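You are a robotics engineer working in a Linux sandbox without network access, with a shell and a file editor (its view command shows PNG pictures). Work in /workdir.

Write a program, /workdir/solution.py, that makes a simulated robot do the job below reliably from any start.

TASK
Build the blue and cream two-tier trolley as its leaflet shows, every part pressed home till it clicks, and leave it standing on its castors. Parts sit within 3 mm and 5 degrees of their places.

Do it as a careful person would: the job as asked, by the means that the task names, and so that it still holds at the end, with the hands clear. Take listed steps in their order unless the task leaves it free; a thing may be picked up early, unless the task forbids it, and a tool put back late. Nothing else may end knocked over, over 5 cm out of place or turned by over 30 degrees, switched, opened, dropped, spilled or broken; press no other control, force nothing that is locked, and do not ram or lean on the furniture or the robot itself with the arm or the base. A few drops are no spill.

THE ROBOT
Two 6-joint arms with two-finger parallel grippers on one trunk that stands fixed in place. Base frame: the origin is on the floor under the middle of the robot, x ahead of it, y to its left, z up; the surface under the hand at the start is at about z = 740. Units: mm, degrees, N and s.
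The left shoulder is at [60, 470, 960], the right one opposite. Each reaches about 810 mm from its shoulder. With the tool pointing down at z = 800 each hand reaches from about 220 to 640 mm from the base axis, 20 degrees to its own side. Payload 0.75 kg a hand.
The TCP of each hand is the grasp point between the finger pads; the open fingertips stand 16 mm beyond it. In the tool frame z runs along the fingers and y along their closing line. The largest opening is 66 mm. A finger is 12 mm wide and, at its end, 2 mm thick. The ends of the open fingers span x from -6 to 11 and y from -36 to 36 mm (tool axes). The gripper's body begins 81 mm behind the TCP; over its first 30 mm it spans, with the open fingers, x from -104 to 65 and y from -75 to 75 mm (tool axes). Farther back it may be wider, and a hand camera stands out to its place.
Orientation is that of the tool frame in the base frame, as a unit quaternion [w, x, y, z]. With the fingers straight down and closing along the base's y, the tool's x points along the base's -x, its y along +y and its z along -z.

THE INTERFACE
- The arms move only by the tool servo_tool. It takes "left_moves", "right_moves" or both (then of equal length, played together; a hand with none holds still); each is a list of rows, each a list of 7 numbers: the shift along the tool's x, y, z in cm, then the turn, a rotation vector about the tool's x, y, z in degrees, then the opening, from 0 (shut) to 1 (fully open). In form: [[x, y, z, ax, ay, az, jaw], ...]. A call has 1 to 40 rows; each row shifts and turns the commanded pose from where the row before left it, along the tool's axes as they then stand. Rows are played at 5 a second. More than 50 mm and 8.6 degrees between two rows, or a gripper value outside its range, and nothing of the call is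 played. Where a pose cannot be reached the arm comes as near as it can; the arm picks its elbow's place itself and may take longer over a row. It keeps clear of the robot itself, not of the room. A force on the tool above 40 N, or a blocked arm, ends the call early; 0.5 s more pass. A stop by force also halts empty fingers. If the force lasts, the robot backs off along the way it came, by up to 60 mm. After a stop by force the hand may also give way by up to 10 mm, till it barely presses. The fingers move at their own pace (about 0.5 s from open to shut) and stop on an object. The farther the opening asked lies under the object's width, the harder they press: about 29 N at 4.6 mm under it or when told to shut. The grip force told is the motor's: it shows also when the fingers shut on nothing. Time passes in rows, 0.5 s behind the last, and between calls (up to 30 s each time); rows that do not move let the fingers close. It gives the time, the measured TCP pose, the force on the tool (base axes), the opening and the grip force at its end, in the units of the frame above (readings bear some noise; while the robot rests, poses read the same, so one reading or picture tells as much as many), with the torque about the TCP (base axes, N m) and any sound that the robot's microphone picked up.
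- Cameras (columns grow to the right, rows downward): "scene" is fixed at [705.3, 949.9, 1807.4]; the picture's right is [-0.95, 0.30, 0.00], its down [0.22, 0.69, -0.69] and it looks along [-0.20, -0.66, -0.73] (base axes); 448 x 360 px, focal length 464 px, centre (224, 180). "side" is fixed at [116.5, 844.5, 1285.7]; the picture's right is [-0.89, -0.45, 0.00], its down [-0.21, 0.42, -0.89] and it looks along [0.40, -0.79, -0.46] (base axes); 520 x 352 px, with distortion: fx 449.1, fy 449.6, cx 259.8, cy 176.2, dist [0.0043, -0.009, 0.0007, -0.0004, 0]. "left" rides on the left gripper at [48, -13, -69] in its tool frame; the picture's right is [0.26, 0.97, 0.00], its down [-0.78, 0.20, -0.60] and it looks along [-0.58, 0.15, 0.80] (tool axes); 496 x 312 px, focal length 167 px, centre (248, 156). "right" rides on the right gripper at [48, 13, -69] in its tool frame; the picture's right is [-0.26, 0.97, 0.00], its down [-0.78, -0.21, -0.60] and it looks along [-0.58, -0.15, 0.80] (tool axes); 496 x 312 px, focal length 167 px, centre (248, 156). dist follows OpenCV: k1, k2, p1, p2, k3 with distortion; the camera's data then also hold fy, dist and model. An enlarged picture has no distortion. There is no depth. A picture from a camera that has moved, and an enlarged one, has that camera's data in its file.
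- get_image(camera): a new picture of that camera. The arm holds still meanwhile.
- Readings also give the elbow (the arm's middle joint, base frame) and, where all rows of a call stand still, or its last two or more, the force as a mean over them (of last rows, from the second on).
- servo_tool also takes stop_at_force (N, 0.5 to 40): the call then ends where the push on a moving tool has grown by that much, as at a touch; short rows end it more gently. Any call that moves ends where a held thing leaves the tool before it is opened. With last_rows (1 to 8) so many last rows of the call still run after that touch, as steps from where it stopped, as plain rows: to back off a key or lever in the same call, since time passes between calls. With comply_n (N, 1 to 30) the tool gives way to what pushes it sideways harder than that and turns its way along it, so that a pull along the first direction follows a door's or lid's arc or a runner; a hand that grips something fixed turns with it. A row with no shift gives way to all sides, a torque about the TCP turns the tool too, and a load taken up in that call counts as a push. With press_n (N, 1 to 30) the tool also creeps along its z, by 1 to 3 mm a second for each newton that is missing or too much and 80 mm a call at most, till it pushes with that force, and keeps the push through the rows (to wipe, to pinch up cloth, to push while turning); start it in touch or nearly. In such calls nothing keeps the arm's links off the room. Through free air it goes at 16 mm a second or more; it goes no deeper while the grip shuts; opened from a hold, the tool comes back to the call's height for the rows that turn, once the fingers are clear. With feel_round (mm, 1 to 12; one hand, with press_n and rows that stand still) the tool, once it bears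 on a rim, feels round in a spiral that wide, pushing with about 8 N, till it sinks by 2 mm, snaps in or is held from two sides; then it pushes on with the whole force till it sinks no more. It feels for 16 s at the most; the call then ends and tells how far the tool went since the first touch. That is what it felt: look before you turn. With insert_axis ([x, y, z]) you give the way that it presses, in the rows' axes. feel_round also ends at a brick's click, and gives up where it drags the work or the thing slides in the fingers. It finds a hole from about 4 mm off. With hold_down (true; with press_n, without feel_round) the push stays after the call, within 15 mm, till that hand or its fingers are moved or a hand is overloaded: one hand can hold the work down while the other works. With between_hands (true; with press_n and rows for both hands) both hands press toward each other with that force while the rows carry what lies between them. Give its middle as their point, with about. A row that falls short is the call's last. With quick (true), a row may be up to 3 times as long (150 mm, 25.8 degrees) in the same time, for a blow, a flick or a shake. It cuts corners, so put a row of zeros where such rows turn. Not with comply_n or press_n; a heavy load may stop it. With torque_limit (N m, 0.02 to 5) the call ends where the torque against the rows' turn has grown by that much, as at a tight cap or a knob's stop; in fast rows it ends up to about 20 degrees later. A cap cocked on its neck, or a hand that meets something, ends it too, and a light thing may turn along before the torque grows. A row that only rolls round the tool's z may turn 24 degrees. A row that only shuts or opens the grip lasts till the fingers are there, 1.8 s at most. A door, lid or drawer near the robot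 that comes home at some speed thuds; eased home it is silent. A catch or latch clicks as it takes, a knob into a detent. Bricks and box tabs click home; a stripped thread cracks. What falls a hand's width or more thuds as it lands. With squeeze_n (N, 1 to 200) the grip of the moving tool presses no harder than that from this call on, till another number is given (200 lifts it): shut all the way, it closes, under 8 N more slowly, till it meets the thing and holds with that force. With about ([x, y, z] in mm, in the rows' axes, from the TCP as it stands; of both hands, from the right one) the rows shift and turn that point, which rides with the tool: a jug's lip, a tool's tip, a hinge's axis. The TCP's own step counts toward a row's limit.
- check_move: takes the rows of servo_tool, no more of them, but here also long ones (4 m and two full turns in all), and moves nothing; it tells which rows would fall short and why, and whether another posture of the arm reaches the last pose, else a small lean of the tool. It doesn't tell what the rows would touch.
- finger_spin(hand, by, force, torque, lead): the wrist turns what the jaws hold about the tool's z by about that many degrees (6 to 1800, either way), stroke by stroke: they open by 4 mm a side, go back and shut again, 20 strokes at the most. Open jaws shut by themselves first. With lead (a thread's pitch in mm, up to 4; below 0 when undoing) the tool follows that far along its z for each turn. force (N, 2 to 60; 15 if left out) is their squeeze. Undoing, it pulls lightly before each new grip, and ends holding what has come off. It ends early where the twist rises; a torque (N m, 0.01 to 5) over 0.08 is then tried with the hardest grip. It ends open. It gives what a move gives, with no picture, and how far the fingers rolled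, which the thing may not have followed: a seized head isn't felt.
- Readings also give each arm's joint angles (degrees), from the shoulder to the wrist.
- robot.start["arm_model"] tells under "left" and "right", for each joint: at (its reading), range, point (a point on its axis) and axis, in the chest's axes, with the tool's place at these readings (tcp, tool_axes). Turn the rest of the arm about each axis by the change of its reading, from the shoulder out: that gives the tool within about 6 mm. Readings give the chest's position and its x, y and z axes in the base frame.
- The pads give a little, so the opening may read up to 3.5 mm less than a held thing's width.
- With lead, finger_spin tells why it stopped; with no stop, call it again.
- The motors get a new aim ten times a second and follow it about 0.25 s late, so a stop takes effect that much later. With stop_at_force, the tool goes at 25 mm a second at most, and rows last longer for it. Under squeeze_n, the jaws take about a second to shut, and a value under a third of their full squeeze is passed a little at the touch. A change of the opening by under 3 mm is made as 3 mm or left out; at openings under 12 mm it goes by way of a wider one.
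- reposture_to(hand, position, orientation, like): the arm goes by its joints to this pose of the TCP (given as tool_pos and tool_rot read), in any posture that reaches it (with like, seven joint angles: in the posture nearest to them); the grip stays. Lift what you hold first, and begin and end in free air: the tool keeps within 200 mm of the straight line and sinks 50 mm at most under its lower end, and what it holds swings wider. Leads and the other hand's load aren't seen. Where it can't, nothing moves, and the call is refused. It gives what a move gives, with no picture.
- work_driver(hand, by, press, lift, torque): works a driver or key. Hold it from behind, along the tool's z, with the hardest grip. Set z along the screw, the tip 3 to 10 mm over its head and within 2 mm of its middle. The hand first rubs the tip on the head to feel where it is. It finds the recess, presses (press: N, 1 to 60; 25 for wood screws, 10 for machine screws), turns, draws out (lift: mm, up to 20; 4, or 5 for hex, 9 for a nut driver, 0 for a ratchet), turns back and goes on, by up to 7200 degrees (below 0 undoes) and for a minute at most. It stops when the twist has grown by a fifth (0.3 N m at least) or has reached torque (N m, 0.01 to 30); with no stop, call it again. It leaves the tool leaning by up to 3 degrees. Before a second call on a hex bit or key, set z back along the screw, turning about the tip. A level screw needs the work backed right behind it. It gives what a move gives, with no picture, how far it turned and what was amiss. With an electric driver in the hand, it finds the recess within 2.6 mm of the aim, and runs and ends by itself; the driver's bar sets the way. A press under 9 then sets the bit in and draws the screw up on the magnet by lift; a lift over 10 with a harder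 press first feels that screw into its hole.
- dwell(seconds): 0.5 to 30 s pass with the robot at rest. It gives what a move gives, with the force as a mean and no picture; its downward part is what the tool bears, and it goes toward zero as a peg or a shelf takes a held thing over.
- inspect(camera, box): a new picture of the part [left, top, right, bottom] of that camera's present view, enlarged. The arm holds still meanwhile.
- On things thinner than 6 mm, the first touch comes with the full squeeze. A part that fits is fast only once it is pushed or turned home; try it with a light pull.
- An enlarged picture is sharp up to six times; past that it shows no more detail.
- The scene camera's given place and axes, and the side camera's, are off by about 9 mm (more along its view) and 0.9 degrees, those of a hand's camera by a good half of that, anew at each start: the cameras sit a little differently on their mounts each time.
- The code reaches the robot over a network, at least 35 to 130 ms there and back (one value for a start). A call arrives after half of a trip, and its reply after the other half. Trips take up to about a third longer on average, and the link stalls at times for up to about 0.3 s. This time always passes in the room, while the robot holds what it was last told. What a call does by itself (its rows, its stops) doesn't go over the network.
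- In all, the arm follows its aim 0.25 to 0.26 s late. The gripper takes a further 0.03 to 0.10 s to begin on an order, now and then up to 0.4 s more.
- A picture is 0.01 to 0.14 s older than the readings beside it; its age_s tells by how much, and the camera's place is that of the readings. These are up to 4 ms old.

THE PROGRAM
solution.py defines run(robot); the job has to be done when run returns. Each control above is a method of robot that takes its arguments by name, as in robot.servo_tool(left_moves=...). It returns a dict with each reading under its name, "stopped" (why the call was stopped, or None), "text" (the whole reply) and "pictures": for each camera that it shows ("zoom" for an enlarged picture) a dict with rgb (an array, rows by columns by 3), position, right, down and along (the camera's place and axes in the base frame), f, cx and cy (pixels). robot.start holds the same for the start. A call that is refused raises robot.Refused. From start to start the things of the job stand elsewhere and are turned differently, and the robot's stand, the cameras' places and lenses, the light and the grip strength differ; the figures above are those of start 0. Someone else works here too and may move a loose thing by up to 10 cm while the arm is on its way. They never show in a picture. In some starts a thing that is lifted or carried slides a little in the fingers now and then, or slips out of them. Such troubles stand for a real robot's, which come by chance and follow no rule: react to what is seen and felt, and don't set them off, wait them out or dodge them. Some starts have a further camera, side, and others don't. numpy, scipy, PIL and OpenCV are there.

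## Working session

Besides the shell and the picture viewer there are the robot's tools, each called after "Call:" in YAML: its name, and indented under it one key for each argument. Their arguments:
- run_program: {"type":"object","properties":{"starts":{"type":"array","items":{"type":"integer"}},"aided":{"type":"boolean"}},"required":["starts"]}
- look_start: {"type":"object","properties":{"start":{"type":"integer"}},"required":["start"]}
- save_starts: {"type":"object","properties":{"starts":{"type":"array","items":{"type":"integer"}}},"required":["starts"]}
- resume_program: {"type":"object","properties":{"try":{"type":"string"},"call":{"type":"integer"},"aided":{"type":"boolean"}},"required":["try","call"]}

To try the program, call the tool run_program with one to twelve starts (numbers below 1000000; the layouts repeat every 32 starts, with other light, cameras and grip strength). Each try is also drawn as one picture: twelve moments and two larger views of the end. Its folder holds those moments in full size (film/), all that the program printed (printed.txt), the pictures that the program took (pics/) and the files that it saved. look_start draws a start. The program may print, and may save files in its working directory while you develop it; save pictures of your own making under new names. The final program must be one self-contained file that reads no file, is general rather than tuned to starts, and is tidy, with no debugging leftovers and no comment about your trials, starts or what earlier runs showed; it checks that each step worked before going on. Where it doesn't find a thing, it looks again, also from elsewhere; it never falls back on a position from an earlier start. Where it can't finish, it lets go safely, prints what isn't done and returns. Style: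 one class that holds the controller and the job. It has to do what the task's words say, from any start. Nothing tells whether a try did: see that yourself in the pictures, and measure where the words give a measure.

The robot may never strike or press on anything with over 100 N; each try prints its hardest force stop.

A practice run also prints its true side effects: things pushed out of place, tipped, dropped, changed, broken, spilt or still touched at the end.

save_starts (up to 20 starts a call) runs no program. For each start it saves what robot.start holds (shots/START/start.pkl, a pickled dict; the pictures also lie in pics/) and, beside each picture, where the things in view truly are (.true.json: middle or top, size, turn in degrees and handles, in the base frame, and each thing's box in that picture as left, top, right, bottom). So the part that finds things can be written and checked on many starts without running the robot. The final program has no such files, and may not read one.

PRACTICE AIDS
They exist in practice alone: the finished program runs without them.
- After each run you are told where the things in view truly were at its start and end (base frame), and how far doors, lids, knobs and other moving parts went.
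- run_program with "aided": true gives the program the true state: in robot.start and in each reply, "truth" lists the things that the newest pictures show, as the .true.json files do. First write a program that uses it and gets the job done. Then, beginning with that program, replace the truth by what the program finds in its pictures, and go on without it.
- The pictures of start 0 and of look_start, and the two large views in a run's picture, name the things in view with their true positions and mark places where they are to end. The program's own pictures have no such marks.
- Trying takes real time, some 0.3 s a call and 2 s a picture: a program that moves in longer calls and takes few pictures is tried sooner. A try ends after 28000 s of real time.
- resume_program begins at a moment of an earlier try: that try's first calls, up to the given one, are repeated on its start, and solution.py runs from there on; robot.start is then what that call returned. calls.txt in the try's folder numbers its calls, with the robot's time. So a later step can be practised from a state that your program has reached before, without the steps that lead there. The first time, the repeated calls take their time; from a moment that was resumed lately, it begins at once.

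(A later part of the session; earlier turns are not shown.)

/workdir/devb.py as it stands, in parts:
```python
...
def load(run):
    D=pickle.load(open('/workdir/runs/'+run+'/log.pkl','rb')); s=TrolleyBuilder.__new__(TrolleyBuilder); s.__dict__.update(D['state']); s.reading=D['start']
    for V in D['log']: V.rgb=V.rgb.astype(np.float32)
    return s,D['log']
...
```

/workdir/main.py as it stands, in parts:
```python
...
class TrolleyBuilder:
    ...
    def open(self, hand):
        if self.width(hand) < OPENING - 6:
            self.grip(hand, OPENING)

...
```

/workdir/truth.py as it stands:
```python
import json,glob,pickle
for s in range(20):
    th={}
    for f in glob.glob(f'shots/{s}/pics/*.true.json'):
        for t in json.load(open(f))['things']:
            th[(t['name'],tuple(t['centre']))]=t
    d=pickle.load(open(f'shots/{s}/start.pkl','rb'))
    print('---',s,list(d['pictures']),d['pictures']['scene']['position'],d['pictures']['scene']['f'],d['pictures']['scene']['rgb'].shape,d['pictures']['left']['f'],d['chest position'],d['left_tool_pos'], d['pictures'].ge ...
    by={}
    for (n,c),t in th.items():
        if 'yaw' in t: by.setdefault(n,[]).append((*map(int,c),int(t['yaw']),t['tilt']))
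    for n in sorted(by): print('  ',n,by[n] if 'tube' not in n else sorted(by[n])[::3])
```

```bash
cd /workdir && cat src/60_survey.py
```

```text
    # ------------------------------------------------------------ calibration

    def sight_blue_tray(self):
        """The rough pose of the blue tray, which lies upside down."""
        plane = frame(about(2, 90) @ about(0, 180), [0, 0, TABLE + TRAY[2]])
        for y, hand in product((0, 150, -150), HANDS):
            view = self.look(hand, [450, y, TABLE], 380, direction=[-0.5, 0.3 * SIDE[hand], 1])
            found = None
            if view:
                _, _, stats, middles = cv2.connectedComponentsWithStats((blueness(view.rgb) > 0).astype(np.uint8))
                for blob in 1 + np.argsort(-stats[1:, 4])[:2]:
                    found = found or find_pattern(view, plane @ shift([*onto(view, plane, middles[[blob]])[0], 0]))
            self.park(hand)
            if found and len(found.points) > 50:
                return level(found.T, TABLE + TRAY[2])
        raise RuntimeError("the blue tray is not to be seen")

    def pattern_views(self, hand, tray):
        """Sightings of the tray's pattern from many postures."""
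        arm, s, sightings = self.arms[hand], SIDE[hand], []
        for yaw, tilt, roll, distance in CALIBRATION_VIEWS:
            R = pointing(s * yaw, tilt, s * roll)
            eye = tray[:3, 3] + [-30, 50 * s, 0] - distance * R @ unit([-0.15, 0, 1])
            T = frame(R, eye - R @ arm.eye[:3, 3])
            T[2, 3] = max(T[2, 3], TABLE + 130)
            q = self.inverse(hand, shift(unit(arm.shoulder - T[:3, 3]) * np.arange(0, 200, 10)[:, None]) @ T)
            q = q[(q[:, 2] > 38) & (np.abs(q[:, 4]) > 12) & (self.room(hand, q) > 25)]
            if len(q) and self.travel(hand, q[0]):
                found = find_pattern(self.picture(hand), tray)
                if found and len(found.points) > 35 and found.lead > 1.5:
                    sightings.append(found)
        self.park(hand)
        return sightings

    def calibrate(self):
        """Fits joint offsets, shoulder places and camera mounts to views of the blue tray."""
        for _ in range(3):
            tray = self.sight_blue_tray()
            self.solids["blue"] = tray_box(tray)
            self.solids["leaflet"] = box(shift([tray[0, 3] + 200, 0, TABLE]), [200, 2000, 700])
            sightings = {hand: self.pattern_views(hand, tray) for hand in HANDS}
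            if min(map(len, sightings.values())) < 7:
                continue

            def model(x, hand):
                x = x[3:21] if hand == "left" else x[21:]
                return x[:6], shift(self.arms[hand].shoulder) @ twist(x[6:12]), camera_mount(hand) @ twist(x[12:])

            def moved(x):
                return tray @ shift([*x[:2], 0]) @ turn(2, x[2])

            def misses(x):
                result = []
                for hand in HANDS:
                    offsets, base, eye = model(x, hand)
                    by_arm = base @ chain(np.array([f.view.q for f in sightings[hand]]) + offsets)[2]
                    by_sight = moved(x) @ np.array([inv(f.T) @ f.view.T for f in sightings[hand]]) @ inv(eye)
                    miss = inv(by_sight) @ by_arm
                    result.append(np.c_[miss[:, :3, 3], 4 * rotvec(miss[:, :3, :3])])
                return np.concatenate(result)

            prior = np.repeat([0.08, 0.08, 1.0, 0.04, 0.6, 0.08], 3)
            x = fit(lambda x: misses(x).ravel(), np.zeros(39), np.r_[0, 0, 0, prior, prior],
                    (200, 50, 10, 4, 2, 1.5, 1.5))
            if (np.abs(misses(x)).max(1) < 1.5).mean() > 0.8:
                for hand, arm in self.arms.items():
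                    arm.offsets, arm.base, arm.eye = model(x, hand)
                    self.balance(hand, sightings[hand])
                self.note("cal", [len(s) for s in sightings.values()], np.sqrt((misses(x) ** 2).mean(0)), np.abs(misses(x)).max(), moved(x)[:3, 3])
                self.set_tray("blue", moved(x))
                return [found.view for hand in HANDS for found in sightings[hand]]
        raise RuntimeError("the arms could not be calibrated")

    def balance(self, hand, sightings):
        """Takes a camera's colour cast from the blue tray, and brings the sightings' views up to date."""
        arm, colours = self.arms[hand], []
        for found in sightings:
            beside = place(found.T, flat(found.points + PITCH / 2)[np.abs(found.points).max(1) < 60])
            u, v = np.clip(project(found.view, beside).astype(int), 0, IMAGE_SIZE - 1).T
            colours.append(found.view.rgb[v, u])
        colour = np.median(np.vstack(colours), 0)
        arm.gain = (TRAY_BLUE * colour[1] / colour).astype(np.float32)
        for view in (found.view for found in sightings):
            view.rgb, view.T = view.rgb * arm.gain, self.forward(hand, view.q) @ arm.eye

    def set_tray(self, name, T):
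        self.trays[name] = T
        self.solids[name] = tray_box(T)

    def note(self, *what):
        pass

    # ------------------------------------------------------------ the table from above

    def layers(self, views, plane, extent, hide=()):
        """The views laid on a plane at 2 mm a pixel; nan where one doesn't show the plane well."""
        u, v = np.meshgrid(*(np.arange(-e, e, 2.0) for e in extent))
        points, result = place(plane, np.stack([u, v, 0 * u], -1)), []
        for view in views:
            marked = Record(**{**vars(view), "rgb": np.dstack([view.rgb, self.covered(view, hide)]).astype(np.float32)})
            image, seen = rectify(marked, plane, extent, 0.5)
            sight = view.T[:3, 3] - points
            seen &= (image[..., 3] == 0) & (sight @ plane[:3, 2] > 0.55 * norm(sight))
            result.append(np.where(seen[..., None], image[..., :3], np.float32(np.nan)))
        return np.array(result), points

    def chart(self, views, height, hide=()):
        """The table from above, sharp at a height: the median of the views, and each pixel's place."""
        layers, points = self.layers(views, shift([500, 0, TABLE + height]), (300, 760), hide)
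        count = np.isfinite(layers[..., 0]).sum(0)
        median = np.take_along_axis(np.sort(layers, 0), (np.maximum(count, 1) - 1)[None, ..., None] // 2, 0)[0]
        return Record(rgb=np.nan_to_num(median), points=points, count=count)

    def scan(self, again=0):
        """Pictures of the whole table from above; each time again from other places."""
        views = []
        for hand in HANDS:
            self.open(hand)
            for x, y in ((340, 100), (340, 380), (560, 450), (600, 200)):
                target = np.array([x, y * SIDE[hand], TABLE]) + min(again, 1) * self.random.normal(size=3) * [40, 60, 0]
                views.append(self.look(hand, target, 300, ignore=self.solids))
            self.park(hand)
        return [view for view in views if view]

    def open(self, hand):
        if self.width(hand) < OPENING - 6:
            self.grip(hand, OPENING)

    def find_leaflet(self, views):
        """Puts the leaflet, which stands behind the blue tray, among the solids."""
        chart, tray = self.chart(views, 0, ["blue"]), self.trays["blue"][:3, 3]
        red, green, _ = hues(chart.rgb, 0.5)
        paper = ((np.abs(red) < 0.1) & (np.abs(green) < 0.16) & (chart.count > 0)).astype(np.uint8)
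        paper = cv2.morphologyEx(paper, cv2.MORPH_OPEN, np.ones((9, 4))) > 0
        paper &= (chart.points[..., 0] > tray[0]) & (np.abs(chart.points[..., 1] - tray[1]) < 160)
        rows = np.flatnonzero(paper.any(1))
        if len(rows) < 40:
            return
        x, y, _ = chart.points[rows, paper.argmax(1)[rows]].T
        a, b = fit(lambda p: x - np.median(x) - p[0] - p[1] * (y - tray[1]) / 100, [0, 0], [0, 0], (30, 10, 5, 3, 3))
        foot = frame(about(2, -np.degrees(np.arctan(b / 100))), [np.median(x) + a - 2, tray[1], TABLE])
        along = np.arange(-350, 350, 2.0)
        u, v = ((place(foot, np.c_[0 * along + 10, along, 0 * along]) - chart.points[0, 0])[:, :2] / 2).astype(int).T
        wood = np.convolve(red[np.clip(v, 0, len(red) - 1), np.clip(u, 0, red.shape[1] - 1)] > 0.13, np.ones(7), "same") > 6
        low, high = along[wood & (along < -100)].max(initial=-350), along[wood & (along > 100)].min(initial=350)
        foot = foot @ shift(Y * (low + high) / 2)

        def blur(lean):
            face = foot @ turn(1, lean - 90) @ shift(X * 90)
            light = self.layers(views, face, (70, 140))[0].sum(-1)
            light = light[np.isfinite(light).mean((1, 2)) > 0.1]
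            light /= np.nanmedian(light, (1, 2), keepdims=True)
            return np.nanmean(np.abs(light[:, None] - light))

        lean = min(range(4, 36, 2), key=blur) - 2
        self.solids["leaflet"] = box(foot @ turn(1, lean) @ shift([100, 0, 150]), [200, high - low, 380])
        self.note("leaflet", foot[:3, 3], heading(foot[:3, 0]), high - low, lean)

    def find_blocks(self, views):
        """Puts the wooden blocks among the solids; each shows a row of four holes."""
        for name, (pitch, size) in BLOCKS.items():
            chart = self.chart(views, size[2])
            red, _, light = hues(chart.rgb, 1.2)
            dark = 1 - light / cv2.morphologyEx(light, cv2.MORPH_CLOSE, np.ones((11, 11)))
            dark *= cv2.erode((red > 0.12).astype(np.uint8), np.ones((9, 9)))
            dark = np.minimum(dark, 0.3)

            def holes(yaw):
                spots = sum(bar(4, 4, yaw, 60, (k * pitch / 2, 0)) for k in (-1.5, -0.5, 0.5, 1.5))
                ground = bar(size[0] / 2 - 4, size[1] / 2 - 4, yaw, 60)
                return spots / spots.sum() - 2 * ground / ground.sum()

            score, yaw = best_turns(dark, holes, range(0, 180, 3))
            at = np.unravel_index(score.argmax(), score.shape)
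            self.note(name, score[at], chart.points[at], yaw[at])
            if score[at] > 0.06:
                self.solids[name] = box(frame(about(2, yaw[at]), chart.points[at] - Z * size[2] / 2), size)

    def find_tubes(self, views, height):
        """Poses of the tubes that lie at a height; z points away from the robot."""
        chart = self.chart(views, height, ["blue", "cream", "leaflet"])
        cream = (creamness(chart.rgb) + 1) / 2 * (chart.count > 0)

        def tube(yaw):
            core = bar(TUBE_LENGTH / 2, 5, yaw, 54)
            rim = bar(TUBE_LENGTH / 2 + 12, 15, yaw, 54) - bar(TUBE_LENGTH / 2 + 2, 8, yaw, 54)
            return core / core.sum() - 1.5 * rim / rim.sum()

        score, yaw = best_turns(cream.astype(np.float32), tube, range(-90, 90, 2))
        tubes = []
        while score.max() > 0.45:
            at = np.unravel_index(score.argmax(), score.shape)
            T = frame(about(2, yaw[at]) @ about(1, 90), chart.points[at]) @ shift(-MIDDLE["tube"])
            self.note("tube", score[at], chart.points[at], yaw[at])
            score[box_distance(part_box("tube", T @ shift(-Z * 60)), chart.points) < 8] = 0
            score[box_distance(part_box("tube", T @ shift(Z * 60)), chart.points) < 8] = 0
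            tubes.append(T)
        return tubes

    def find_cream_tray(self, views):
        """Looks for the cream tray on the table. True if it was found."""
        chart = self.chart(views, 10, ["blue", "leaflet"])
        cream = cv2.blur(creamness(chart.rgb) * (chart.count > 0), (70, 70))
        for _ in range(3):
            point = chart.points[np.unravel_index(cream.argmax(), cream.shape)]
            if self.locate_tray("cream", shift([*point[:2], TABLE]), self.nearer(point)):
                return True
            cream[norm(chart.points - point) < 150] = -1
        return False

    def find_blue_things(self, views):
        """Lists the small blue things on the table, with a guess at their kind."""
        for name in [name for name, part in self.parts.items() if part.kind != "tube"]:
            self.forget(name)
        chart = self.chart(views, 10, ["blue", "cream", "leaflet"])
        blue = cv2.morphologyEx((blueness(chart.rgb) > 0).astype(np.uint8), cv2.MORPH_OPEN, np.ones((3, 3)))
        count, labels = cv2.connectedComponents(blue)
        for blob in (labels == label for label in range(1, count)):
            area, light = 4 * blob.sum(), np.median(chart.rgb[blob][:, 1])
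            if 100 < area < 5000:
                self.register("castor" if area > 6.5 * light else "cap", chart.points[blob].mean(0))
                self.note("thing", chart.points[blob].mean(0), area, light)

    def find_table(self, views):
        """Finds the table's front and left edges, and keeps places well within them."""
        chart = self.chart(views, 0)
        wood = cv2.morphologyEx((hues(chart.rgb, 1)[0] > 0.13).astype(np.uint8), cv2.MORPH_OPEN, np.ones((7, 7)))
        x, y = chart.points[0, :, 0], chart.points[:, 0, 1]
        front = np.median(x[wood[np.abs(y) < 300].argmax(1)])
        left = np.median(y[::-1][wood[::-1, (x > front + 10) & (x < front + 200)].argmax(0)])
        self.spots = flat(grid(np.arange(front + 35, 620, 10), np.arange(-400, left - 40, 10)).T, TABLE)
        self.note("table", front, left)

    def register(self, kind, point, T=None):
        """Puts a loose part on the list and among the solids."""
        name = next(name for name in (f"part {i}" for i in range(999)) if name not in self.parts)
        self.parts[name] = Record(kind=kind, point=point, T=T, views=[])
        size = [44, 44, 104] if kind == "castor" else [24, 24, 40]
        self.solids[name] = box(shift([*point[:2], TABLE]), size) if T is None else part_box(kind, T)
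        return name

    def forget(self, name):
        del self.parts[name], self.solids[name]

    def survey(self):
        views = self.calibrate() + self.scan()
        self.find_leaflet(views)
        self.find_blocks(views)
        self.find_blue_things(views)
        self.find_cream_tray(views)
        self.park("right")
        self.list_tubes(views)
        self.find_table(views)

    def list_tubes(self, views):
        tubes = self.find_tubes(views, TUBE_REST_HEIGHT)[:4]
        for T in tubes:
            self.register("tube", place(T, MIDDLE["tube"]), T)
        middle = np.mean([place(T, MIDDLE["tube"]) for T in tubes], 0)
        rest = frame(about(2, np.median([heading(T[:3, 2]) for T in tubes])), [*middle[:2], TABLE])
        self.solids["rest"] = box(rest, [150, 190, 8])
        for x in (55, -55):
            self.solids[f"rail {x}"] = box(rest @ shift(X * x), [13, 184, 48])

    def nearer(self, point):
        """The hand whose shoulder is nearer to a point."""
        return min(HANDS, key=lambda hand: norm(point - self.arms[hand].shoulder))

    def locate_tray(self, name, guess, hand, views=2):
        """Measures a tray that lies level at about the guess. True if its pattern was seen."""
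        floor = shift(Z * FLOOR * (guess[2, 2] > 0))
        poses, seen = [], []
        for _ in range(views + 2):
            view = self.look(hand, guess[:3, 3], 230, ignore=[name], avoid=seen)
            if view is None:
                break
            seen.append(view)
            found = find_pattern(view, guess @ floor)
            if found and len(found.points) > 35 and found.lead > 1:
                self.note("tray", name, len(found.points), found.T[:3, 3], found.T[:3, 2], heading(found.T[:3, 0]))
                guess = level(found.T, guess[2, 3])
                poses.append(guess)
            if len(poses) == views:
                break
        if poses:
            self.set_tray(name, between(poses[0], poses[-1], 2)[0])
        return bool(poses)

    # ------------------------------------------------------------ parts from close by

    def read(self, view, kind, hide=("blue",)):
        """Adds to a view what shows a part of that kind."""
        view.evidence = creamness(view.rgb) if kind == "tube" else partness(view.rgb)
        view.covered = self.covered(view, hide)
        view.edges = edge_points(view.evidence, view.covered)
        return view

    def examine(self, name, hand):
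        """Looks closely at a castor or cap. Its new name on the list, or None if nothing is there."""
        point = self.parts[name].point
        for _ in range(3):
            views = []
            for _ in range(3):
                view = self.look(hand, point, 160, size=120, avoid=views, ignore=[name])
                views += [self.read(view, "castor")] if view else []
            self.forget(name)
            if not views:
                return None
            score, T, kind = max(((*match_part(views, kind, point, TABLE), kind) for kind in RESTS), key=lambda m: m[0])
            if score < 100:
                return None
            T = fit_outline(views, T, kind, [0.03] * 3 + [0.1] * 3)
            point, good = place(T, MIDDLE[kind]), agreement(views, T, kind) > 0.55
            self.note("examine", kind, score, agreement(views, T, kind), point, T[:3, 2], T[:3, 1])
            name = self.register(kind, point, T if good else None)
            if good:
                return name
        self.forget(name)
        return None

    def find(self, kind, hand):
        """The name of a castor or cap, as near to that hand as there is one, freshly measured."""
        def distance(name):
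            return norm(self.parts[name].point - self.arms[hand].shoulder)

        for again in range(4):
            while names := [name for name, part in self.parts.items()
                            if part.kind == kind or again and part.T is None]:
                name = min(names, key=distance)
                looker = hand if distance(name) < 680 else self.nearer(self.parts[name].point)
                self.park(OTHER[looker])
                name = self.examine(name, looker)
                if name and self.parts[name].kind == kind:
                    return name
            self.find_blue_things(self.scan(again))
        raise RuntimeError(f"no further {kind} is to be found")
```

```bash
cd /workdir && cat src/70_handle.py src/90_run.py devb.py solution.py show.py
```

```text
    # ------------------------------------------------------------ taking and leaving

    def holds(self, hand):
        hold = self.arms[hand].hold
        return hold is not None and HOLDS[hold][1] < self.width(hand) < HOLDS[hold][2]

    def expect(self, condition, trouble):
        if not condition:
            raise RuntimeError(trouble)

    def carry(self, hand, posture):
        self.expect(self.travel(hand, posture) and self.holds(hand), f"the {hand} hand lost its load or met something")

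    def close_in(self, ways, hold):
        """Takes the hands down the planned ways and shuts them."""
        self.expect(self.settle({way.hand: way.poses[-1] for way in ways}, PAD, 0.5, rounds=2), "the fingers met something")
        self.grip([way.hand for way in ways], 0)
        for way in ways:
            self.arms[way.hand].hold = hold
        self.note("took", hold, [self.width(way.hand) for way in ways])
        self.expect(all(self.holds(way.hand) for way in ways), f"the fingers missed the {hold}")

    def let_go(self, hand, back=45):
        """Opens the fingers a little and draws them back."""
        arm = self.arms[hand]
        self.grip(hand, HOLDS[arm.hold][0])
        arm.hold, arm.load = None, np.zeros((0, 4))
        self.glide({hand: self.pose(hand) @ shift(-Z * back)})

    def plan_grasp(self, hand, name, extra=0):
        part = self.parts[name]
        hold, poses, cost, inside = grasps(part.kind, part.T)
        way = self.plan(hand, approach(poses), cost + extra, opening=HOLDS[hold][0], ignore=[name, "arm"])
        if way:
            way.hold, way.inside = hold, inside[way.index]
        return way

    def take(self, name, way):
        """Picks up a part by a planned way, if a last look shows it where it was."""
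        hand, arm, part = way.hand, self.arms[way.hand], self.parts[name]
        self.park(OTHER[hand])
        self.grip(hand, HOLDS[way.hold][0])
        self.expect(self.travel(hand, way.q[0]), "the arm met something")
        view = self.read(self.picture(hand, part.point, 90), part.kind)
        self.note("last look", agreement([view], part.T, part.kind), way.cost, way.q[-1])
        self.expect(agreement([view], part.T, part.kind) > 0.3, f"the {part.kind} has moved")
        self.close_in([way], way.hold)
        miss = (inv(self.pose(hand)) @ way.poses[-1])[:3, 3] * [1, 0, 1]
        arm.inside = shift(miss) @ way.inside
        self.forget(name)
        self.expect(self.glide({hand: shift(Z * 55) @ self.pose(hand)}) and self.holds(hand), "the part slipped out")
        arm.load = np.array([[*arm.inside[:3, 3], 39]] if way.hold == "wheel"
                            else [[*place(arm.inside, MIDDLE[part.kind]), 28 if way.hold == "stem" else 14]])

    def clearance(self, points, ignore=()):
        """How far points on the table are from the nearest solid."""
        return np.min([box_distance(solid, points + Z * up) for name, solid in self.solids.items()
                       for up in (3, 20, 50) if name not in ignore], 0)

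    def lay_down(self, hand, taker):
        """Lays the castor or cap that a hand holds on a free place where the taker can get it well."""
        arm, shoulder = self.arms[hand], self.arms[taker].shoulder
        spots = self.spots[norm(self.spots - arm.shoulder) < 720]
        worth = (np.minimum(self.clearance(spots), 70) - np.maximum(norm(spots - shoulder) - 540, 0) / 3
                 - np.maximum(norm(spots - arm.shoulder) - 560, 0) / 5 - norm(spots - self.pose(hand)[:3, 3]) / 30)
        spot, yaw, pitch = grid(np.argsort(-worth)[:40], range(0, 360, 20), range(-45, 46, 15) if arm.hold == "wheel" else [0])
        spots, cost = spots[spot.astype(int)], pitch ** 2 / 80 - worth[spot.astype(int)]
        base = frame(about(2, yaw), spots)
        if arm.hold == "wheel":
            path = np.array([[-30, 0, 70], [-30, 0, 41], [-10, 0, 30], [7, 0, 20], [15, 0, 17.3]])
            ways = base[:, None] @ shift(path) @ turn(1, pitch)[:, None] @ inv(arm.inside)
        else:
            height, slope = (25, 80) if arm.hold == "stem" else (9.8, 90)
            kind = "castor" if arm.hold == "stem" else "cap"
            path = np.outer([height + 50, height + 15, height], Z)
            ways = base[:, None] @ shift(path) @ turn(1, slope) @ shift(-Z * MIDDLE[kind][2]) @ inv(arm.inside)
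        ends = place(base, [[-22, 0, 0], [22, 0, 0]])
        cost += np.maximum(30 - self.clearance(ends.reshape(-1, 3)).reshape(-1, 2).min(1), 0) * 3
        cost += 10 * (base[:, :3, 0] * unit(spots - shoulder)).sum(1)
        way = self.plan(hand, ways, cost, opening=HOLDS[arm.hold][0], load=np.zeros((0, 4)))
        self.expect(way, "there is no free place on the table")
        self.note("lay", spots[way.index], yaw[way.index], way.cost, way.q[-1])
        self.carry(hand, way.q[0])
        self.settle({hand: way.poses[1]}, rounds=1)
        self.follow({hand: np.concatenate([between(a, b, 3) for a, b in zip(way.poses[1:], way.poses[2:])])})
        kind = "cap" if arm.hold == "cap" else "castor"
        self.let_go(hand)
        self.register(kind, spots[way.index] + Z * 10)

    def shift_part(self, name, taker):
        """Moves a part, with whichever hand can, to where the taker can get it well."""
        ways = [way for way in (self.plan_grasp(hand, name) for hand in HANDS) if way]
        self.expect(ways, f"a {self.parts[name].kind} can't be reached")
        way = min(ways, key=lambda way: way.cost)
        self.take(name, way)
        self.lay_down(way.hand, taker)

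    def push(self, hand, T, point, forces=(8, 14, 20, 25, 30)):
        """Presses down ever harder on a point of the tool, which is to end at T. True if something clicked."""
        snaps = self.snaps
        for force in forces:
            going = self.follow({hand: [T]}, {hand: -Z * force}, point)
            self.note("push", force, place(self.pose(hand), point) - place(T, point), self.reading[hand + "_ft_force"])
            if self.snaps > snaps or not going:
                break
        self.follow({hand: [T if self.snaps > snaps else self.pose(hand)]})
        return self.snaps > snaps

    # ------------------------------------------------------------ the castors

    def socket(self, tray, corner, top):
        """The mouth of a socket, on the rim's side or on the underside."""
        return place(self.trays[tray], SOCKETS[corner] + Z * TRAY[2] * top)

    def fetch_castor(self, hand):
        for _ in range(4):
            name = self.find("castor", hand)
            way = self.plan_grasp(hand, name)
            if way and way.hold == "wheel" and way.cost < 90:
                return self.take(name, way)
            self.shift_part(name, hand)
        raise RuntimeError("no castor could be taken by its wheel")

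    def fit_castor(self, corner):
        """Drags the hanging stem into its socket, sets it upright there and presses it home."""
        hand = self.nearer(self.socket("blue", corner, False))
        arm, tray = self.arms[hand], self.trays["blue"]
        self.fetch_castor(hand)
        self.locate_tray("blue", tray, OTHER[hand])
        self.park(OTHER[hand])
        tray, mouth = self.trays["blue"], self.socket("blue", corner, False)
        outward = heading(mouth - place(tray, SOCKETS[corner] * X))
        yaw, pitch = grid([outward] if abs(outward) > 90 else range(0, 360, 15), range(-55, 56, 5))
        path = np.r_[np.insert(PAWL, 1, 0, 1), [-Z * SEAT["castor"]]] + AXLE
        ways = frame(about(2, yaw), mouth)[:, None] @ shift(path) @ turn(1, pitch)[:, None] @ inv(arm.inside)
        way = self.plan(hand, ways, pitch ** 2 / 60, opening=HOLDS["wheel"][0], load=np.zeros((0, 4)))
        self.expect(way, "a castor's socket can't be reached")
        self.note("insert", yaw[way.index], pitch[way.index], way.cost, way.q[-1])
        axle = arm.inside[:3, 3]
        self.carry(hand, way.q[0])
        self.settle({hand: way.poses[1]}, axle)
        self.follow({hand: np.concatenate([between(a, b, 2) for a, b in zip(way.poses[1:-1], way.poses[2:-1])])})
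        self.expect(self.push(hand, way.poses[-1], axle), "a castor didn't click")
        self.wheels[corner] = inv(tray) @ frame(about(2, yaw[way.index]), mouth) @ shift(path[-1])
        self.solids[f"castor {corner}"] = box(tray @ self.wheels[corner], [32, 24, 28])
        self.let_go(hand)


def run(robot):
    TrolleyBuilder(robot).build()
import sys,pickle,time,traceback,os
from main import *
np.set_printoptions(precision=2,suppress=True,linewidth=190)
class Spy:
    def __init__(s,robot): s._r=robot; s.start=robot.start; s.Refused=robot.Refused; s.calls=[]; s.truth=None; s.n=0
    def __getattr__(s,n):
        def f(**k):
            s.n+=1
            try: r=getattr(s._r,n)(**k)
            except s.Refused as e: s.owner.note('REFUSED',n,e,np.array(k.get('like',0))); raise
            if r.get('pictures'): s.truth=r.get('truth')
            if r.get('stopped'): s.owner.note('STOPPED',n,r['stopped'])
            ex=[l for l in r['text'].split('\n') if n not in('get_image','inspect') and not l.startswith(('left','right','chest','t:','truth'))]
            if ex: s.owner.note('TEXT',ex)
            return r
        return f
class Dev(TrolleyBuilder):
    def __init__(s,robot):
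        spy=Spy(robot); spy.owner=s; s.views=[]; s.tag=''; s.out=open('notes.txt','w'); s.t0=time.time()
        if robot.start['t']>0: spy.start=pickle.load(open('/workdir/shots/0/start.pkl','rb'))
        super().__init__(spy); s.reading=spy.start=robot.start
    def note(s,*a): print('[%d t%.0f v%d]'%(s.robot.n,s.reading['t'],len(s.views)),*[round(float(x),2) if isinstance(x,(float,np.floating)) else x for x in a],file=s.out,flush=True)
    def picture(s,*a,**k):
        V=super().picture(*a,**k); V.truth=s.robot.truth; V.tag=s.tag or sys._getframe(2 if sys._getframe(1).f_code.co_name=='look' else 1).f_code.co_name; V.n=s.robot.n; V.solids=dict(s.solids); s.views.append(V); return V
    def state(s): return {k:v for k,v in s.__dict__.items() if k not in('robot','reading','views','out','t0','tag')}
    def save(s):
        pickle.dump(dict(log=[Record(**{**{k:v for k,v in vars(V).items() if k not in('evidence','covered','edges')},'rgb':np.clip(V.rgb+.5,0,255).astype(np.uint8)}) for V in s.views],state=s.state(),start=s.robot.start),open('log.pkl','wb'))
        s.note('real %.0f s cpu %.0f s'%(time.time()-s.t0,time.process_time()))
    def mark(s,name):
        pickle.dump(s.state(),open('state_%s_%d.pkl'%(name,s.robot.n),'wb')); s.note('MARK',name)
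def go(robot,job,cls=Dev):
    s=cls(robot)
    try: job(s)
    except Exception: s.note(traceback.format_exc()); print(traceback.format_exc()[-600:])
    finally: s.save()
def castor_truth(L,near):
    c=min((t for t in L if t['name']=='blue castor'),key=lambda t:norm(np.array(t['centre'])-near)); p=np.array(c['centre'])
    sw=min((t for t in L if 'swivel' in t['name']),key=lambda t:norm(np.array(t['pivot'])-p)); wh=[t for t in L if t['name']==sw['name'].replace('swivel','wheel')][0]
    z=unit(sw['axis']); d=np.array(wh['pivot'])-p; z=z*np.sign(z@d); x=unit(np.cross(wh['axis'],z)); x=x*np.sign(x@d)
    R=np.c_[x,np.cross(z,x),z]; return frame(R,(p-9*z+wh['pivot']-R@[8.5,0,36.3])/2)
def load(run):
    D=pickle.load(open('/workdir/runs/'+run+'/log.pkl','rb')); s=TrolleyBuilder.__new__(TrolleyBuilder); s.__dict__.update(D['state']); s.reading=D['start']
    for V in D['log']: V.rgb=V.rgb.astype(np.float32)
    return s,D['log']
def overlay(V,T,kind,edges=True):
    im=np.clip(255*(np.clip(V.rgb,0,255)/255)**.6,0,255).astype(np.uint8).copy()
    if edges and hasattr(V,'edges'):
        for u,v in V.edges: cv2.circle(im,(int(u),int(v)),1,(0,255,0),-1)
    for T in (T if isinstance(T,list) else [T]):
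        for piece in SHAPES[kind]:
            hull=cv2.convexHull(np.round((np.clip(project(V,place(T,piece)),-4000,4000)-.5)*8).astype(np.int32)); cv2.polylines(im,[hull],True,(255,0,0),1,cv2.LINE_AA,shift=3)
    return im
def resume(s,run,n):
    import glob
    s.__dict__.update(pickle.load(open(glob.glob('/workdir/runs/%s/state_*_%d.pkl'%(run,n))[0],'rb'))); s.robot.n=n
import sys; sys.path.insert(0,'/workdir')
from devb import *
def job(s):
    h='right'; arm=s.arms[h]; q=np.array([30,35,55,-10,45,10.]); z=[0]*6+[1]
    def test(name,d,m=1,n=8,**k):
        Q=[]; d=np.array(d,float); s.swing(h,q); t=s.reading['t']
        for i in range(n+1):
            s.call('servo_tool',right_moves=[[*(-d/2),1]]*2+[z]+[[*(d/m),1]]*m+[z,z],**k); Q.append(s.joints(h))
        Q=np.array(Q)[1:]; T=chain(Q)[2]
        s.note(name,m,k,'dq sd',np.diff(Q,axis=0).std(0)/1.41,'tip',np.diff(T[:,:3,3],axis=0).std(0)/1.41,(s.reading['t']-t)/9)
    for k in ({},{'comply_n':30}):
        for m in (2,8,30):
            test('z',[0,0,3.5,0,0,0],m,**k)
        test('y',[0,2,0,0,0,0],6,**k)
        test('ry',[0,0,0,0,4,0],6,**k)
        test('rz',[0,0,0,0,0,4],6,**k)
def run(robot): go(robot,job)
import sys,pickle,glob,numpy as np,cv2
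def last(): return sorted(glob.glob('/workdir/runs/*'))[-1]
def sheet(ims,out='/workdir/tmp/a.png',cols=4,gamma=1,scale=1):
    h=max(i.shape[0] for i in ims); w=max(i.shape[1] for i in ims); n=-(-len(ims)//cols)
    M=np.zeros((n*h,cols*w,3),np.uint8)
    for k,i in enumerate(ims):
        i=(255*(i/255)**gamma).astype(np.uint8); i=i if i.ndim==3 else np.dstack([i]*3)
        M[k//cols*h:k//cols*h+i.shape[0],k%cols*w:k%cols*w+i.shape[1]]=i
    if scale!=1: M=cv2.resize(M,None,fx=scale,fy=scale,interpolation=cv2.INTER_AREA)
    cv2.imwrite(out,M[...,::-1])
if __name__=='__main__':
    L=pickle.load(open((last() if sys.argv[1]=='-' else sys.argv[1])+'/log.pkl','rb'))['log']
    sheet([V.rgb for V in L if V.tag in sys.argv[3:]],sys.argv[2],gamma=.7)
```

View /workdir/start0/pics/000_scene.png

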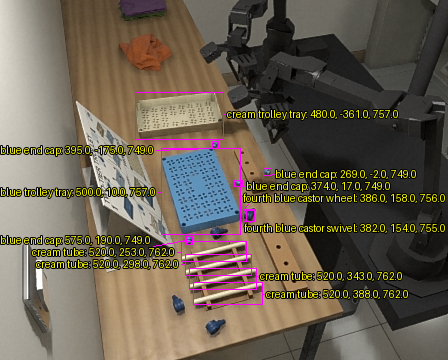

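View /workdir/start0/pics/000_side.png

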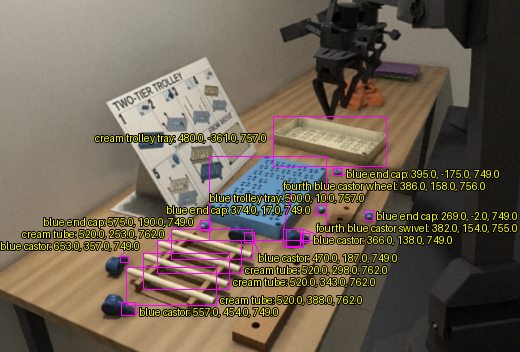

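```bash
cd /workdir && python3 truth.py | cut -c1-230; python3 -c "
import json,glob
d=json.load(open('shots/0/pics/000_scene.true.json')) if glob.glob('shots/0/pics/000_scene.true.json') else json.load(open(glob.glob('shots/0/**/*scene.true.json',recursive=True)[0]))
L=d if isinstance(d,list) else list(d.values())[0]
for t in L[:30]: print(str(t)[:260])
"
```

```text
--- 0 ['scene', 'right', 'left', 'side'] [ 705.3  949.9 1807.4] 464.3 (360, 448, 3) 166.9 [-0.2, -0.1, 960.1] [330.6, 125.3, 1032.7] [ 116.5  844.5 1285.7]
   blue castor [(653, 357, 749, -80, 59), (557, 454, 749, -161, 59), (470, 187, 749, -168, 59), (366, 138, 749, -135, 59)]
   blue end cap [(575, 190, 749, 80, 90), (374, 17, 749, -43, 90), (395, -175, 749, 48, 90), (269, -2, 749, 119, 90)]
   blue trolley tray [(500, 10, 757, -90, 180)]
   cream trolley tray [(480, -361, 757, -6, 0)]
   cream tube [(520, 253, 762, -90, 90), (520, 388, 762, -90, 90)]
--- 1 ['scene', 'right', 'left', 'side'] [ -63.   985.5 1672.2] 494.5 (360, 448, 3) 166.9 [0.1, 0.1, 960.0] [361.8, 209.2, 1050.3] [ 275.   941.5 1124.9]
   blue castor [(392, 41, 748, 101, 91), (374, 124, 749, 84, 59), (413, 280, 749, -38, 59), (421, 445, 749, 81, 59)]
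   blue end cap [(286, 284, 749, -118, 90), (383, 221, 749, 78, 90), (374, -39, 749, -48, 90), (592, 247, 749, 62, 90)]
   blue trolley tray [(500, 60, 757, -90, 180)]
   cream trolley tray [(454, -360, 757, -89, 0)]
   cream tube [(607, 317, 762, -92, 90), (612, 452, 762, -92, 90)]
--- 2 ['scene', 'right', 'left', 'side'] [-314.4 -895.2 1755.5] 494.5 (360, 448, 3) 166.9 [0.2, 0.1, 959.9] [357.2, 216.9, 1037.8] [ 150.7  980.  1184.4]
   blue castor [(659, 472, 749, 128, 59), (419, 214, 749, 41, 59), (318, 160, 749, 44, 59), (392, 473, 749, 176, 59)]
   blue end cap [(375, 56, 749, -160, 90), (378, 169, 749, 113, 90), (364, 107, 749, -67, 90), (333, -199, 749, 106, 90)]
   blue trolley tray [(500, 10, 757, -90, 180)]
   cap strip [(320, -30, 747, -90, 0)]
   cream trolley tray [(564, -389, 757, 14, 0)]
   cream tube [(554, 276, 762, -95, 90), (564, 411, 762, -95, 90)]
--- 3 ['scene', 'right', 'left', 'side'] [  83.   935.3 1250.3] 464.3 (360, 448, 3) 166.9 [-0.0, 0.0, 960.1] [376.4, 244.7, 1002.8] [  259.4 -1021.4  1183.8]
   blue castor [(330, 157, 749, 35, 59), (295, 193, 752, -2, 90), (287, 371, 749, 89, 59), (415, 481, 749, 25, 59)]
   blue end cap [(383, 127, 749, -136, 90), (275, -146, 749, -50, 90), (528, -169, 749, 97, 90), (377, -55, 749, -151, 90)]
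   blue trolley tray [(500, 60, 757, -90, 180)]
   cream trolley tray [(515, -365, 757, 76, 0)]
   cream tube [(573, 341, 762, -101, 90), (600, 473, 762, -101, 90)]
--- 4 ['scene', 'right', 'left', 'side'] [  35.9 1143.  1645.4] 494.5 (360, 448, 3) 166.9 [-0.1, -0.1, 959.9] [321.6, 148.0, 1017.4] [ 251.1 1025.  1078.5]
   blue castor [(390, 528, 749, 162, 59), (522, 520, 749, -163, 59), (374, 175, 749, -168, 59), (667, 135, 749, 180, 59)]
   blue end cap [(656, 239, 749, -97, 90), (469, -156, 749, -70, 90), (390, -142, 749, -101, 90), (422, 7, 749, -105, 90)]
   blue trolley tray [(550, 60, 757, -90, 180)]
   cap strip [(370, 20, 747, -90, 0)]
   cream trolley tray [(503, -370, 757, -112, 0)]
   cream tube [(565, 437, 762, -82, 90), (583, 303, 762, -82, 90)]
--- 5 ['scene', 'right', 'left', 'side'] [  56.4 -884.6 1240.7] 475.1 (360, 448, 3) 166.9 [-0.2, 0.0, 959.8] [327.4, 135.0, 999.8] [  48.3  807.1 1240.8]
   blue castor [(468, 376, 749, 6, 59), (619, 106, 750, 3, 17), (535, 433, 749, -127, 59), (386, 61, 749, -163, 1)]
   blue end cap [(278, -295, 749, -137, 90), (300, 60, 749, -95, 90), (595, -219, 749, -17, 90), (360, 108, 749, 81, 90)]
   blue trolley tray [(500, -40, 757, -90, 180)]
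   cream trolley tray [(403, -370, 757, -92, 0)]
   cream tube [(512, 322, 762, -87, 90), (520, 187, 762, -87, 90)]
--- 6 ['scene', 'right', 'left', 'side'] [ 107.3  377.  1662. ] 427.4 (360, 448, 3) 166.9 [-0.1, 0.1, 960.0] [376.7, 180.5, 994.2] [ 167.3  766.7 1144.2]
   blue castor [(433, 271, 749, 172, 59), (286, 65, 749, -44, 59), (600, 85, 750, 75, 13), (357, 45, 752, 169, 90)]
   blue end cap [(378, -78, 749, -105, 90), (379, -192, 749, -20, 90), (424, 149, 749, -13, 90), (415, -276, 749, 36, 90)]
   blue trolley tray [(500, -90, 757, -90, 180)]
   castor block [(345, 220, 751, -90, 0)]
   cream trolley tray [(488, -425, 757, -170, 0)]
   cream tube [(574, 320, 762, -86, 90), (584, 185, 762, -86, 90)]
--- 7 ['scene', 'right', 'left', 'side'] [ 185.2 -800.  1417.9] 454.4 (360, 448, 3) 166.9 [0.1, -0.1, 959.9] [302.6, 184.4, 1093.2] [ -44.8  810.1 1297.1]
   blue castor [(389, 64, 752, -25, 90), (296, 246, 748, 111, 91), (281, 326, 749, -95, 59), (419, 375, 749, 28, 59)]
   blue end cap [(277, -267, 749, 34, 90), (380, -37, 749, -10, 90), (308, -176, 749, 167, 90), (304, 162, 749, 53, 90)]
   blue trolley tray [(500, 10, 757, -90, 180)]
   cap strip [(320, -30, 747, -90, 0)]
   cream trolley tray [(488, -308, 757, -4, 0)]
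   cream tube [(593, 418, 762, -82, 90), (612, 284, 762, -82, 90)]
--- 8 ['scene', 'right', 'left', 'side'] [ 711.7   85.1 1863.6] 419.9 (360, 448, 3) 166.9 [0.2, -0.2, 959.9] [413.0, 252.3, 1021.4] [ -64.5  829.7 1281.9]
   blue castor [(397, 380, 750, -6, 15), (510, 255, 749, -99, 59), (436, 257, 749, 38, 59), (634, 518, 749, 20, 59)]
   blue end cap [(383, 215, 749, 94, 90), (398, -121, 749, 159, 90), (378, 16, 749, 29, 90), (376, 157, 749, -129, 90)]
   blue trolley tray [(500, 60, 757, -90, 180)]
   cap strip [(320, 20, 747, -90, 0)]
   cream trolley tray [(447, -290, 757, 14, 0)]
   cream tube [(517, 324, 762, -90, 90), (518, 459, 762, -90, 90)]
--- 9 ['scene', 'right', 'left', 'side'] [ 398.3  551.5 1658.8] 324.1 (360, 448, 3) 166.9 [0.1, -0.2, 960.0] [341.4, 92.6, 1020.8] [-147.3 -898.3 1329. ]
   blue castor [(423, 152, 752, -27, 90), (635, 343, 749, 137, 59), (368, 21, 749, -15, 59), (421, 334, 749, -162, 59)]
   blue end cap [(367, -73, 749, -96, 90), (429, 94, 749, 103, 90), (564, -275, 749, -3, 90), (398, -264, 749, 1, 90)]
   blue trolley tray [(500, -90, 757, -90, 180)]
   cream trolley tray [(476, -508, 757, 101, 0)]
   cream tube [(619, 270, 762, -89, 90), (621, 135, 762, -89, 90)]
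--- 10 ['scene', 'right', 'left', 'side'] [ -50.6  839.4 1946.3] 445.2 (360, 448, 3) 166.9 [-0.0, 0.0, 960.0] [266.4, 113.3, 1071.0] [ 124.4  982.4 1180.6]
   blue castor [(284, 517, 749, 55, 59), (482, 262, 749, -11, 59), (370, 173, 749, 35, 59), (418, 461, 749, 39, 59)]
   blue end cap [(380, 128, 749, -70, 90), (428, 330, 749, -125, 90), (427, -133, 749, -94, 90), (315, 214, 749, -81, 90)]
   blue trolley tray [(500, 60, 757, -90, 180)]
   cap strip [(320, 20, 747, -90, 0)]
   cream trolley tray [(514, -365, 757, -168, 0)]
   cream tube [(572, 337, 762, -106, 90), (609, 467, 762, -106, 90)]
--- 11 ['scene', 'right', 'left', 'side'] [ 221.2  794.4 1420.5] 384.1 (360, 448, 3) 166.9 [-0.1, 0.1, 960.1] [344.3, 238.0, 1072.4] [ 528.9 1267.  1187.8]
   blue castor [(427, 326, 752, -64, 90), (357, 431, 749, -135, 59), (419, 424, 749, -180, 59), (416, 179, 749, -106, 59)]
   blue end cap [(373, -99, 749, 39, 90), (535, 137, 749, 21, 90), (411, 285, 749, -64, 90), (337, 84, 749, 150, 90)]
   blue trolley tray [(500, -40, 757, -90, 180)]
   cap strip [(320, -80, 747, -90, 0)]
   castor block [(345, 270, 751, -90, 0)]
   cream trolley tray [(466, -429, 757, 4, 0)]
   cream tube [(544, 349, 762, -68, 90), (594, 223, 762, -68, 90)]
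--- 12 ['scene', 'right', 'left', 'side'] [ 156.4  687.1 1545.3] 384.1 (360, 448, 3) 166.9 [-0.0, 0.2, 960.0] [333.7, 116.8, 1010.3] [ 215.4 -930.8 1295.1]
   blue castor [(407, 214, 749, 164, 7), (360, 92, 749, 138, 59), (547, 431, 749, -125, 59), (401, 136, 752, 94, 90)]
   blue end cap [(337, 125, 749, -29, 90), (381, -75, 749, 80, 90), (498, -265, 749, -106, 90), (426, -253, 749, -173, 90)]
   blue trolley tray [(501, -40, 757, -90, 180)]
   cream trolley tray [(457, -409, 757, -170, 0)]
   cream tube [(520, 203, 762, -90, 90), (520, 338, 762, -90, 90)]
--- 13 ['scene', 'right', 'left', 'side'] [ 148.3  753.3 1530.9] 387.5 (360, 448, 3) 166.9 [0.0, -0.1, 960.1] [266.9, 112.7, 1068.6] [  71.4 -825.7 1321.4]
   blue castor [(496, 458, 749, 63, 59), (334, -38, 752, 37, 90), (335, 145, 749, -123, 59), (374, 290, 749, -78, 59)]
   blue end cap [(343, -119, 749, 108, 90), (329, -165, 749, 62, 90), (560, -166, 749, 4, 90), (486, 197, 749, 51, 90)]
   blue trolley tray [(450, 10, 757, -90, 180)]
   cream trolley tray [(420, -331, 757, 7, 0)]
   cream tube [(516, 397, 762, -82, 90), (535, 263, 762, -82, 90)]
--- 14 ['scene', 'right', 'left', 'side'] [ 511.7  -65.2 1878.9] 420.4 (360, 448, 3) 166.9 [-0.1, 0.1, 960.0] [337.9, 102.0, 999.2] [  -8.9 -886.9 1201.9]
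   blue castor [(412, 168, 749, 172, 59), (422, 372, 749, 156, 59), (390, 280, 749, -86, 59), (290, 287, 749, 112, 59)]
   blue end cap [(371, 25, 749, 90, 90), (384, -60, 749, 179, 90), (307, -248, 749, 90, 90), (301, -350, 749, 41, 90)]
   blue trolley tray [(500, -40, 757, -90, 180)]
   cream trolley tray [(475, -372, 757, -84, 0)]
   cream tube [(516, 218, 762, -122, 90), (587, 332, 762, -122, 90)]
--- 15 ['scene', 'right', 'left', 'side'] [ 322.5   23.2 1960.1] 371.4 (360, 448, 3) 166.9 [-0.0, -0.1, 959.8] [348.7, 230.5, 1005.8] [ 108.1  909.8 1231. ]
   blue castor [(334, 109, 749, -169, 59), (409, 203, 752, 125, 90), (325, 465, 749, 161, 59), (439, 283, 749, -132, 59)]
   blue end cap [(285, 306, 749, 145, 90), (510, -198, 749, -94, 90), (332, 165, 749, 56, 90), (265, -99, 749, 49, 90)]
   blue trolley tray [(500, 10, 757, -90, 180)]
   cream trolley tray [(465, -398, 757, 80, 0)]
   cream tube [(534, 399, 762, -67, 90), (586, 274, 762, -67, 90)]
--- 16 ['scene', 'right', 'left', 'side'] [ 117.3  832.6 1387.2] 400.9 (360, 448, 3) 166.9 [-0.1, -0.0, 960.1] [377.2, 177.7, 994.2] [ 291.6 -850.7 1263.8]
   blue castor [(320, 159, 749, -39, 59), (508, 252, 752, 138, 90), (622, 275, 749, -70, 59), (424, 243, 749, 46, 59)]
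   blue end cap [(380, 138, 749, 90, 90), (277, 287, 749, 177, 90), (552, -119, 749, 77, 90), (338, 199, 749, 84, 90)]
   blue trolley tray [(500, 60, 757, -90, 180)]
   cream trolley tray [(419, -331, 757, 2, 0)]
   cream tube [(512, 482, 762, -80, 90), (536, 349, 762, -80, 90)]
--- 17 ['scene', 'right', 'left', 'side'] [ -44.5  927.7 1864.7] 473.3 (360, 448, 3) 166.9 [-0.0, -0.1, 960.0] [359.5, 213.9, 1009.6] [ -31.8  891.  1232. ]
   blue castor [(351, 521, 749, -162, 59), (668, 475, 749, 40, 59), (398, 218, 752, -122, 90), (418, 517, 749, -121, 59)]
   blue end cap [(318, 271, 749, -116, 90), (428, 126, 749, -44, 90), (374, -148, 749, 157, 90), (394, 132, 749, -82, 90)]
   blue trolley tray [(550, 60, 757, -90, 180)]
   cream trolley tray [(642, -313, 757, 66, 0)]
   cream tube [(545, 435, 762, -84, 90), (561, 301, 762, -83, 90)]
--- 18 ['scene', 'right', 'left', 'side'] [ 166.2 -240.  1858.2] 446.8 (360, 448, 3) 166.9 [-0.1, -0.1, 960.2] [374.5, 299.1, 1054.4] [ 100.4  954.9 1134.7]
   blue castor [(627, 411, 749, -84, 59), (337, 532, 749, -133, 59), (457, 246, 749, -18, 59), (467, 507, 749, 45, 59)]
   blue end cap [(374, 177, 749, -126, 90), (382, 106, 749, -176, 90), (309, 167, 749, -100, 90), (377, -45, 749, 179, 90)]
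   blue trolley tray [(500, 60, 757, -90, 180)]
   cap strip [(320, 20, 747, -90, 0)]
   cream trolley tray [(412, -321, 757, 78, 0)]
   cream tube [(496, 439, 762, -89, 90), (499, 304, 762, -89, 90)]
--- 19 ['scene', 'right', 'left', 'side'] [ 699.6  869.2 1861.5] 494.5 (360, 448, 3) 166.9 [0.1, 0.2, 960.1] [350.5, 32.6, 966.2] [ 184.   845.9 1186.4]
   blue castor [(395, -42, 749, -108, 59), (520, 63, 749, -127, 59), (331, -16, 749, -46, 59), (349, 330, 749, -142, 59)]
   blue end cap [(424, -214, 749, -1, 90), (432, -123, 749, -47, 90), (377, -341, 749, -82, 90), (664, -98, 749, 8, 90)]
   blue trolley tray [(550, -140, 757, -90, 180)]
   cream trolley tray [(595, -519, 757, -164, 0)]
   cream tube [(549, 276, 762, -70, 90), (595, 149, 762, -70, 90)]Traceback (most recent call last):
  File "<string>", line 5, in <module>
    for t in L[:30]: print(str(t)[:260])
             ~^^^^^
TypeError: 'float' object is not subscriptable
```

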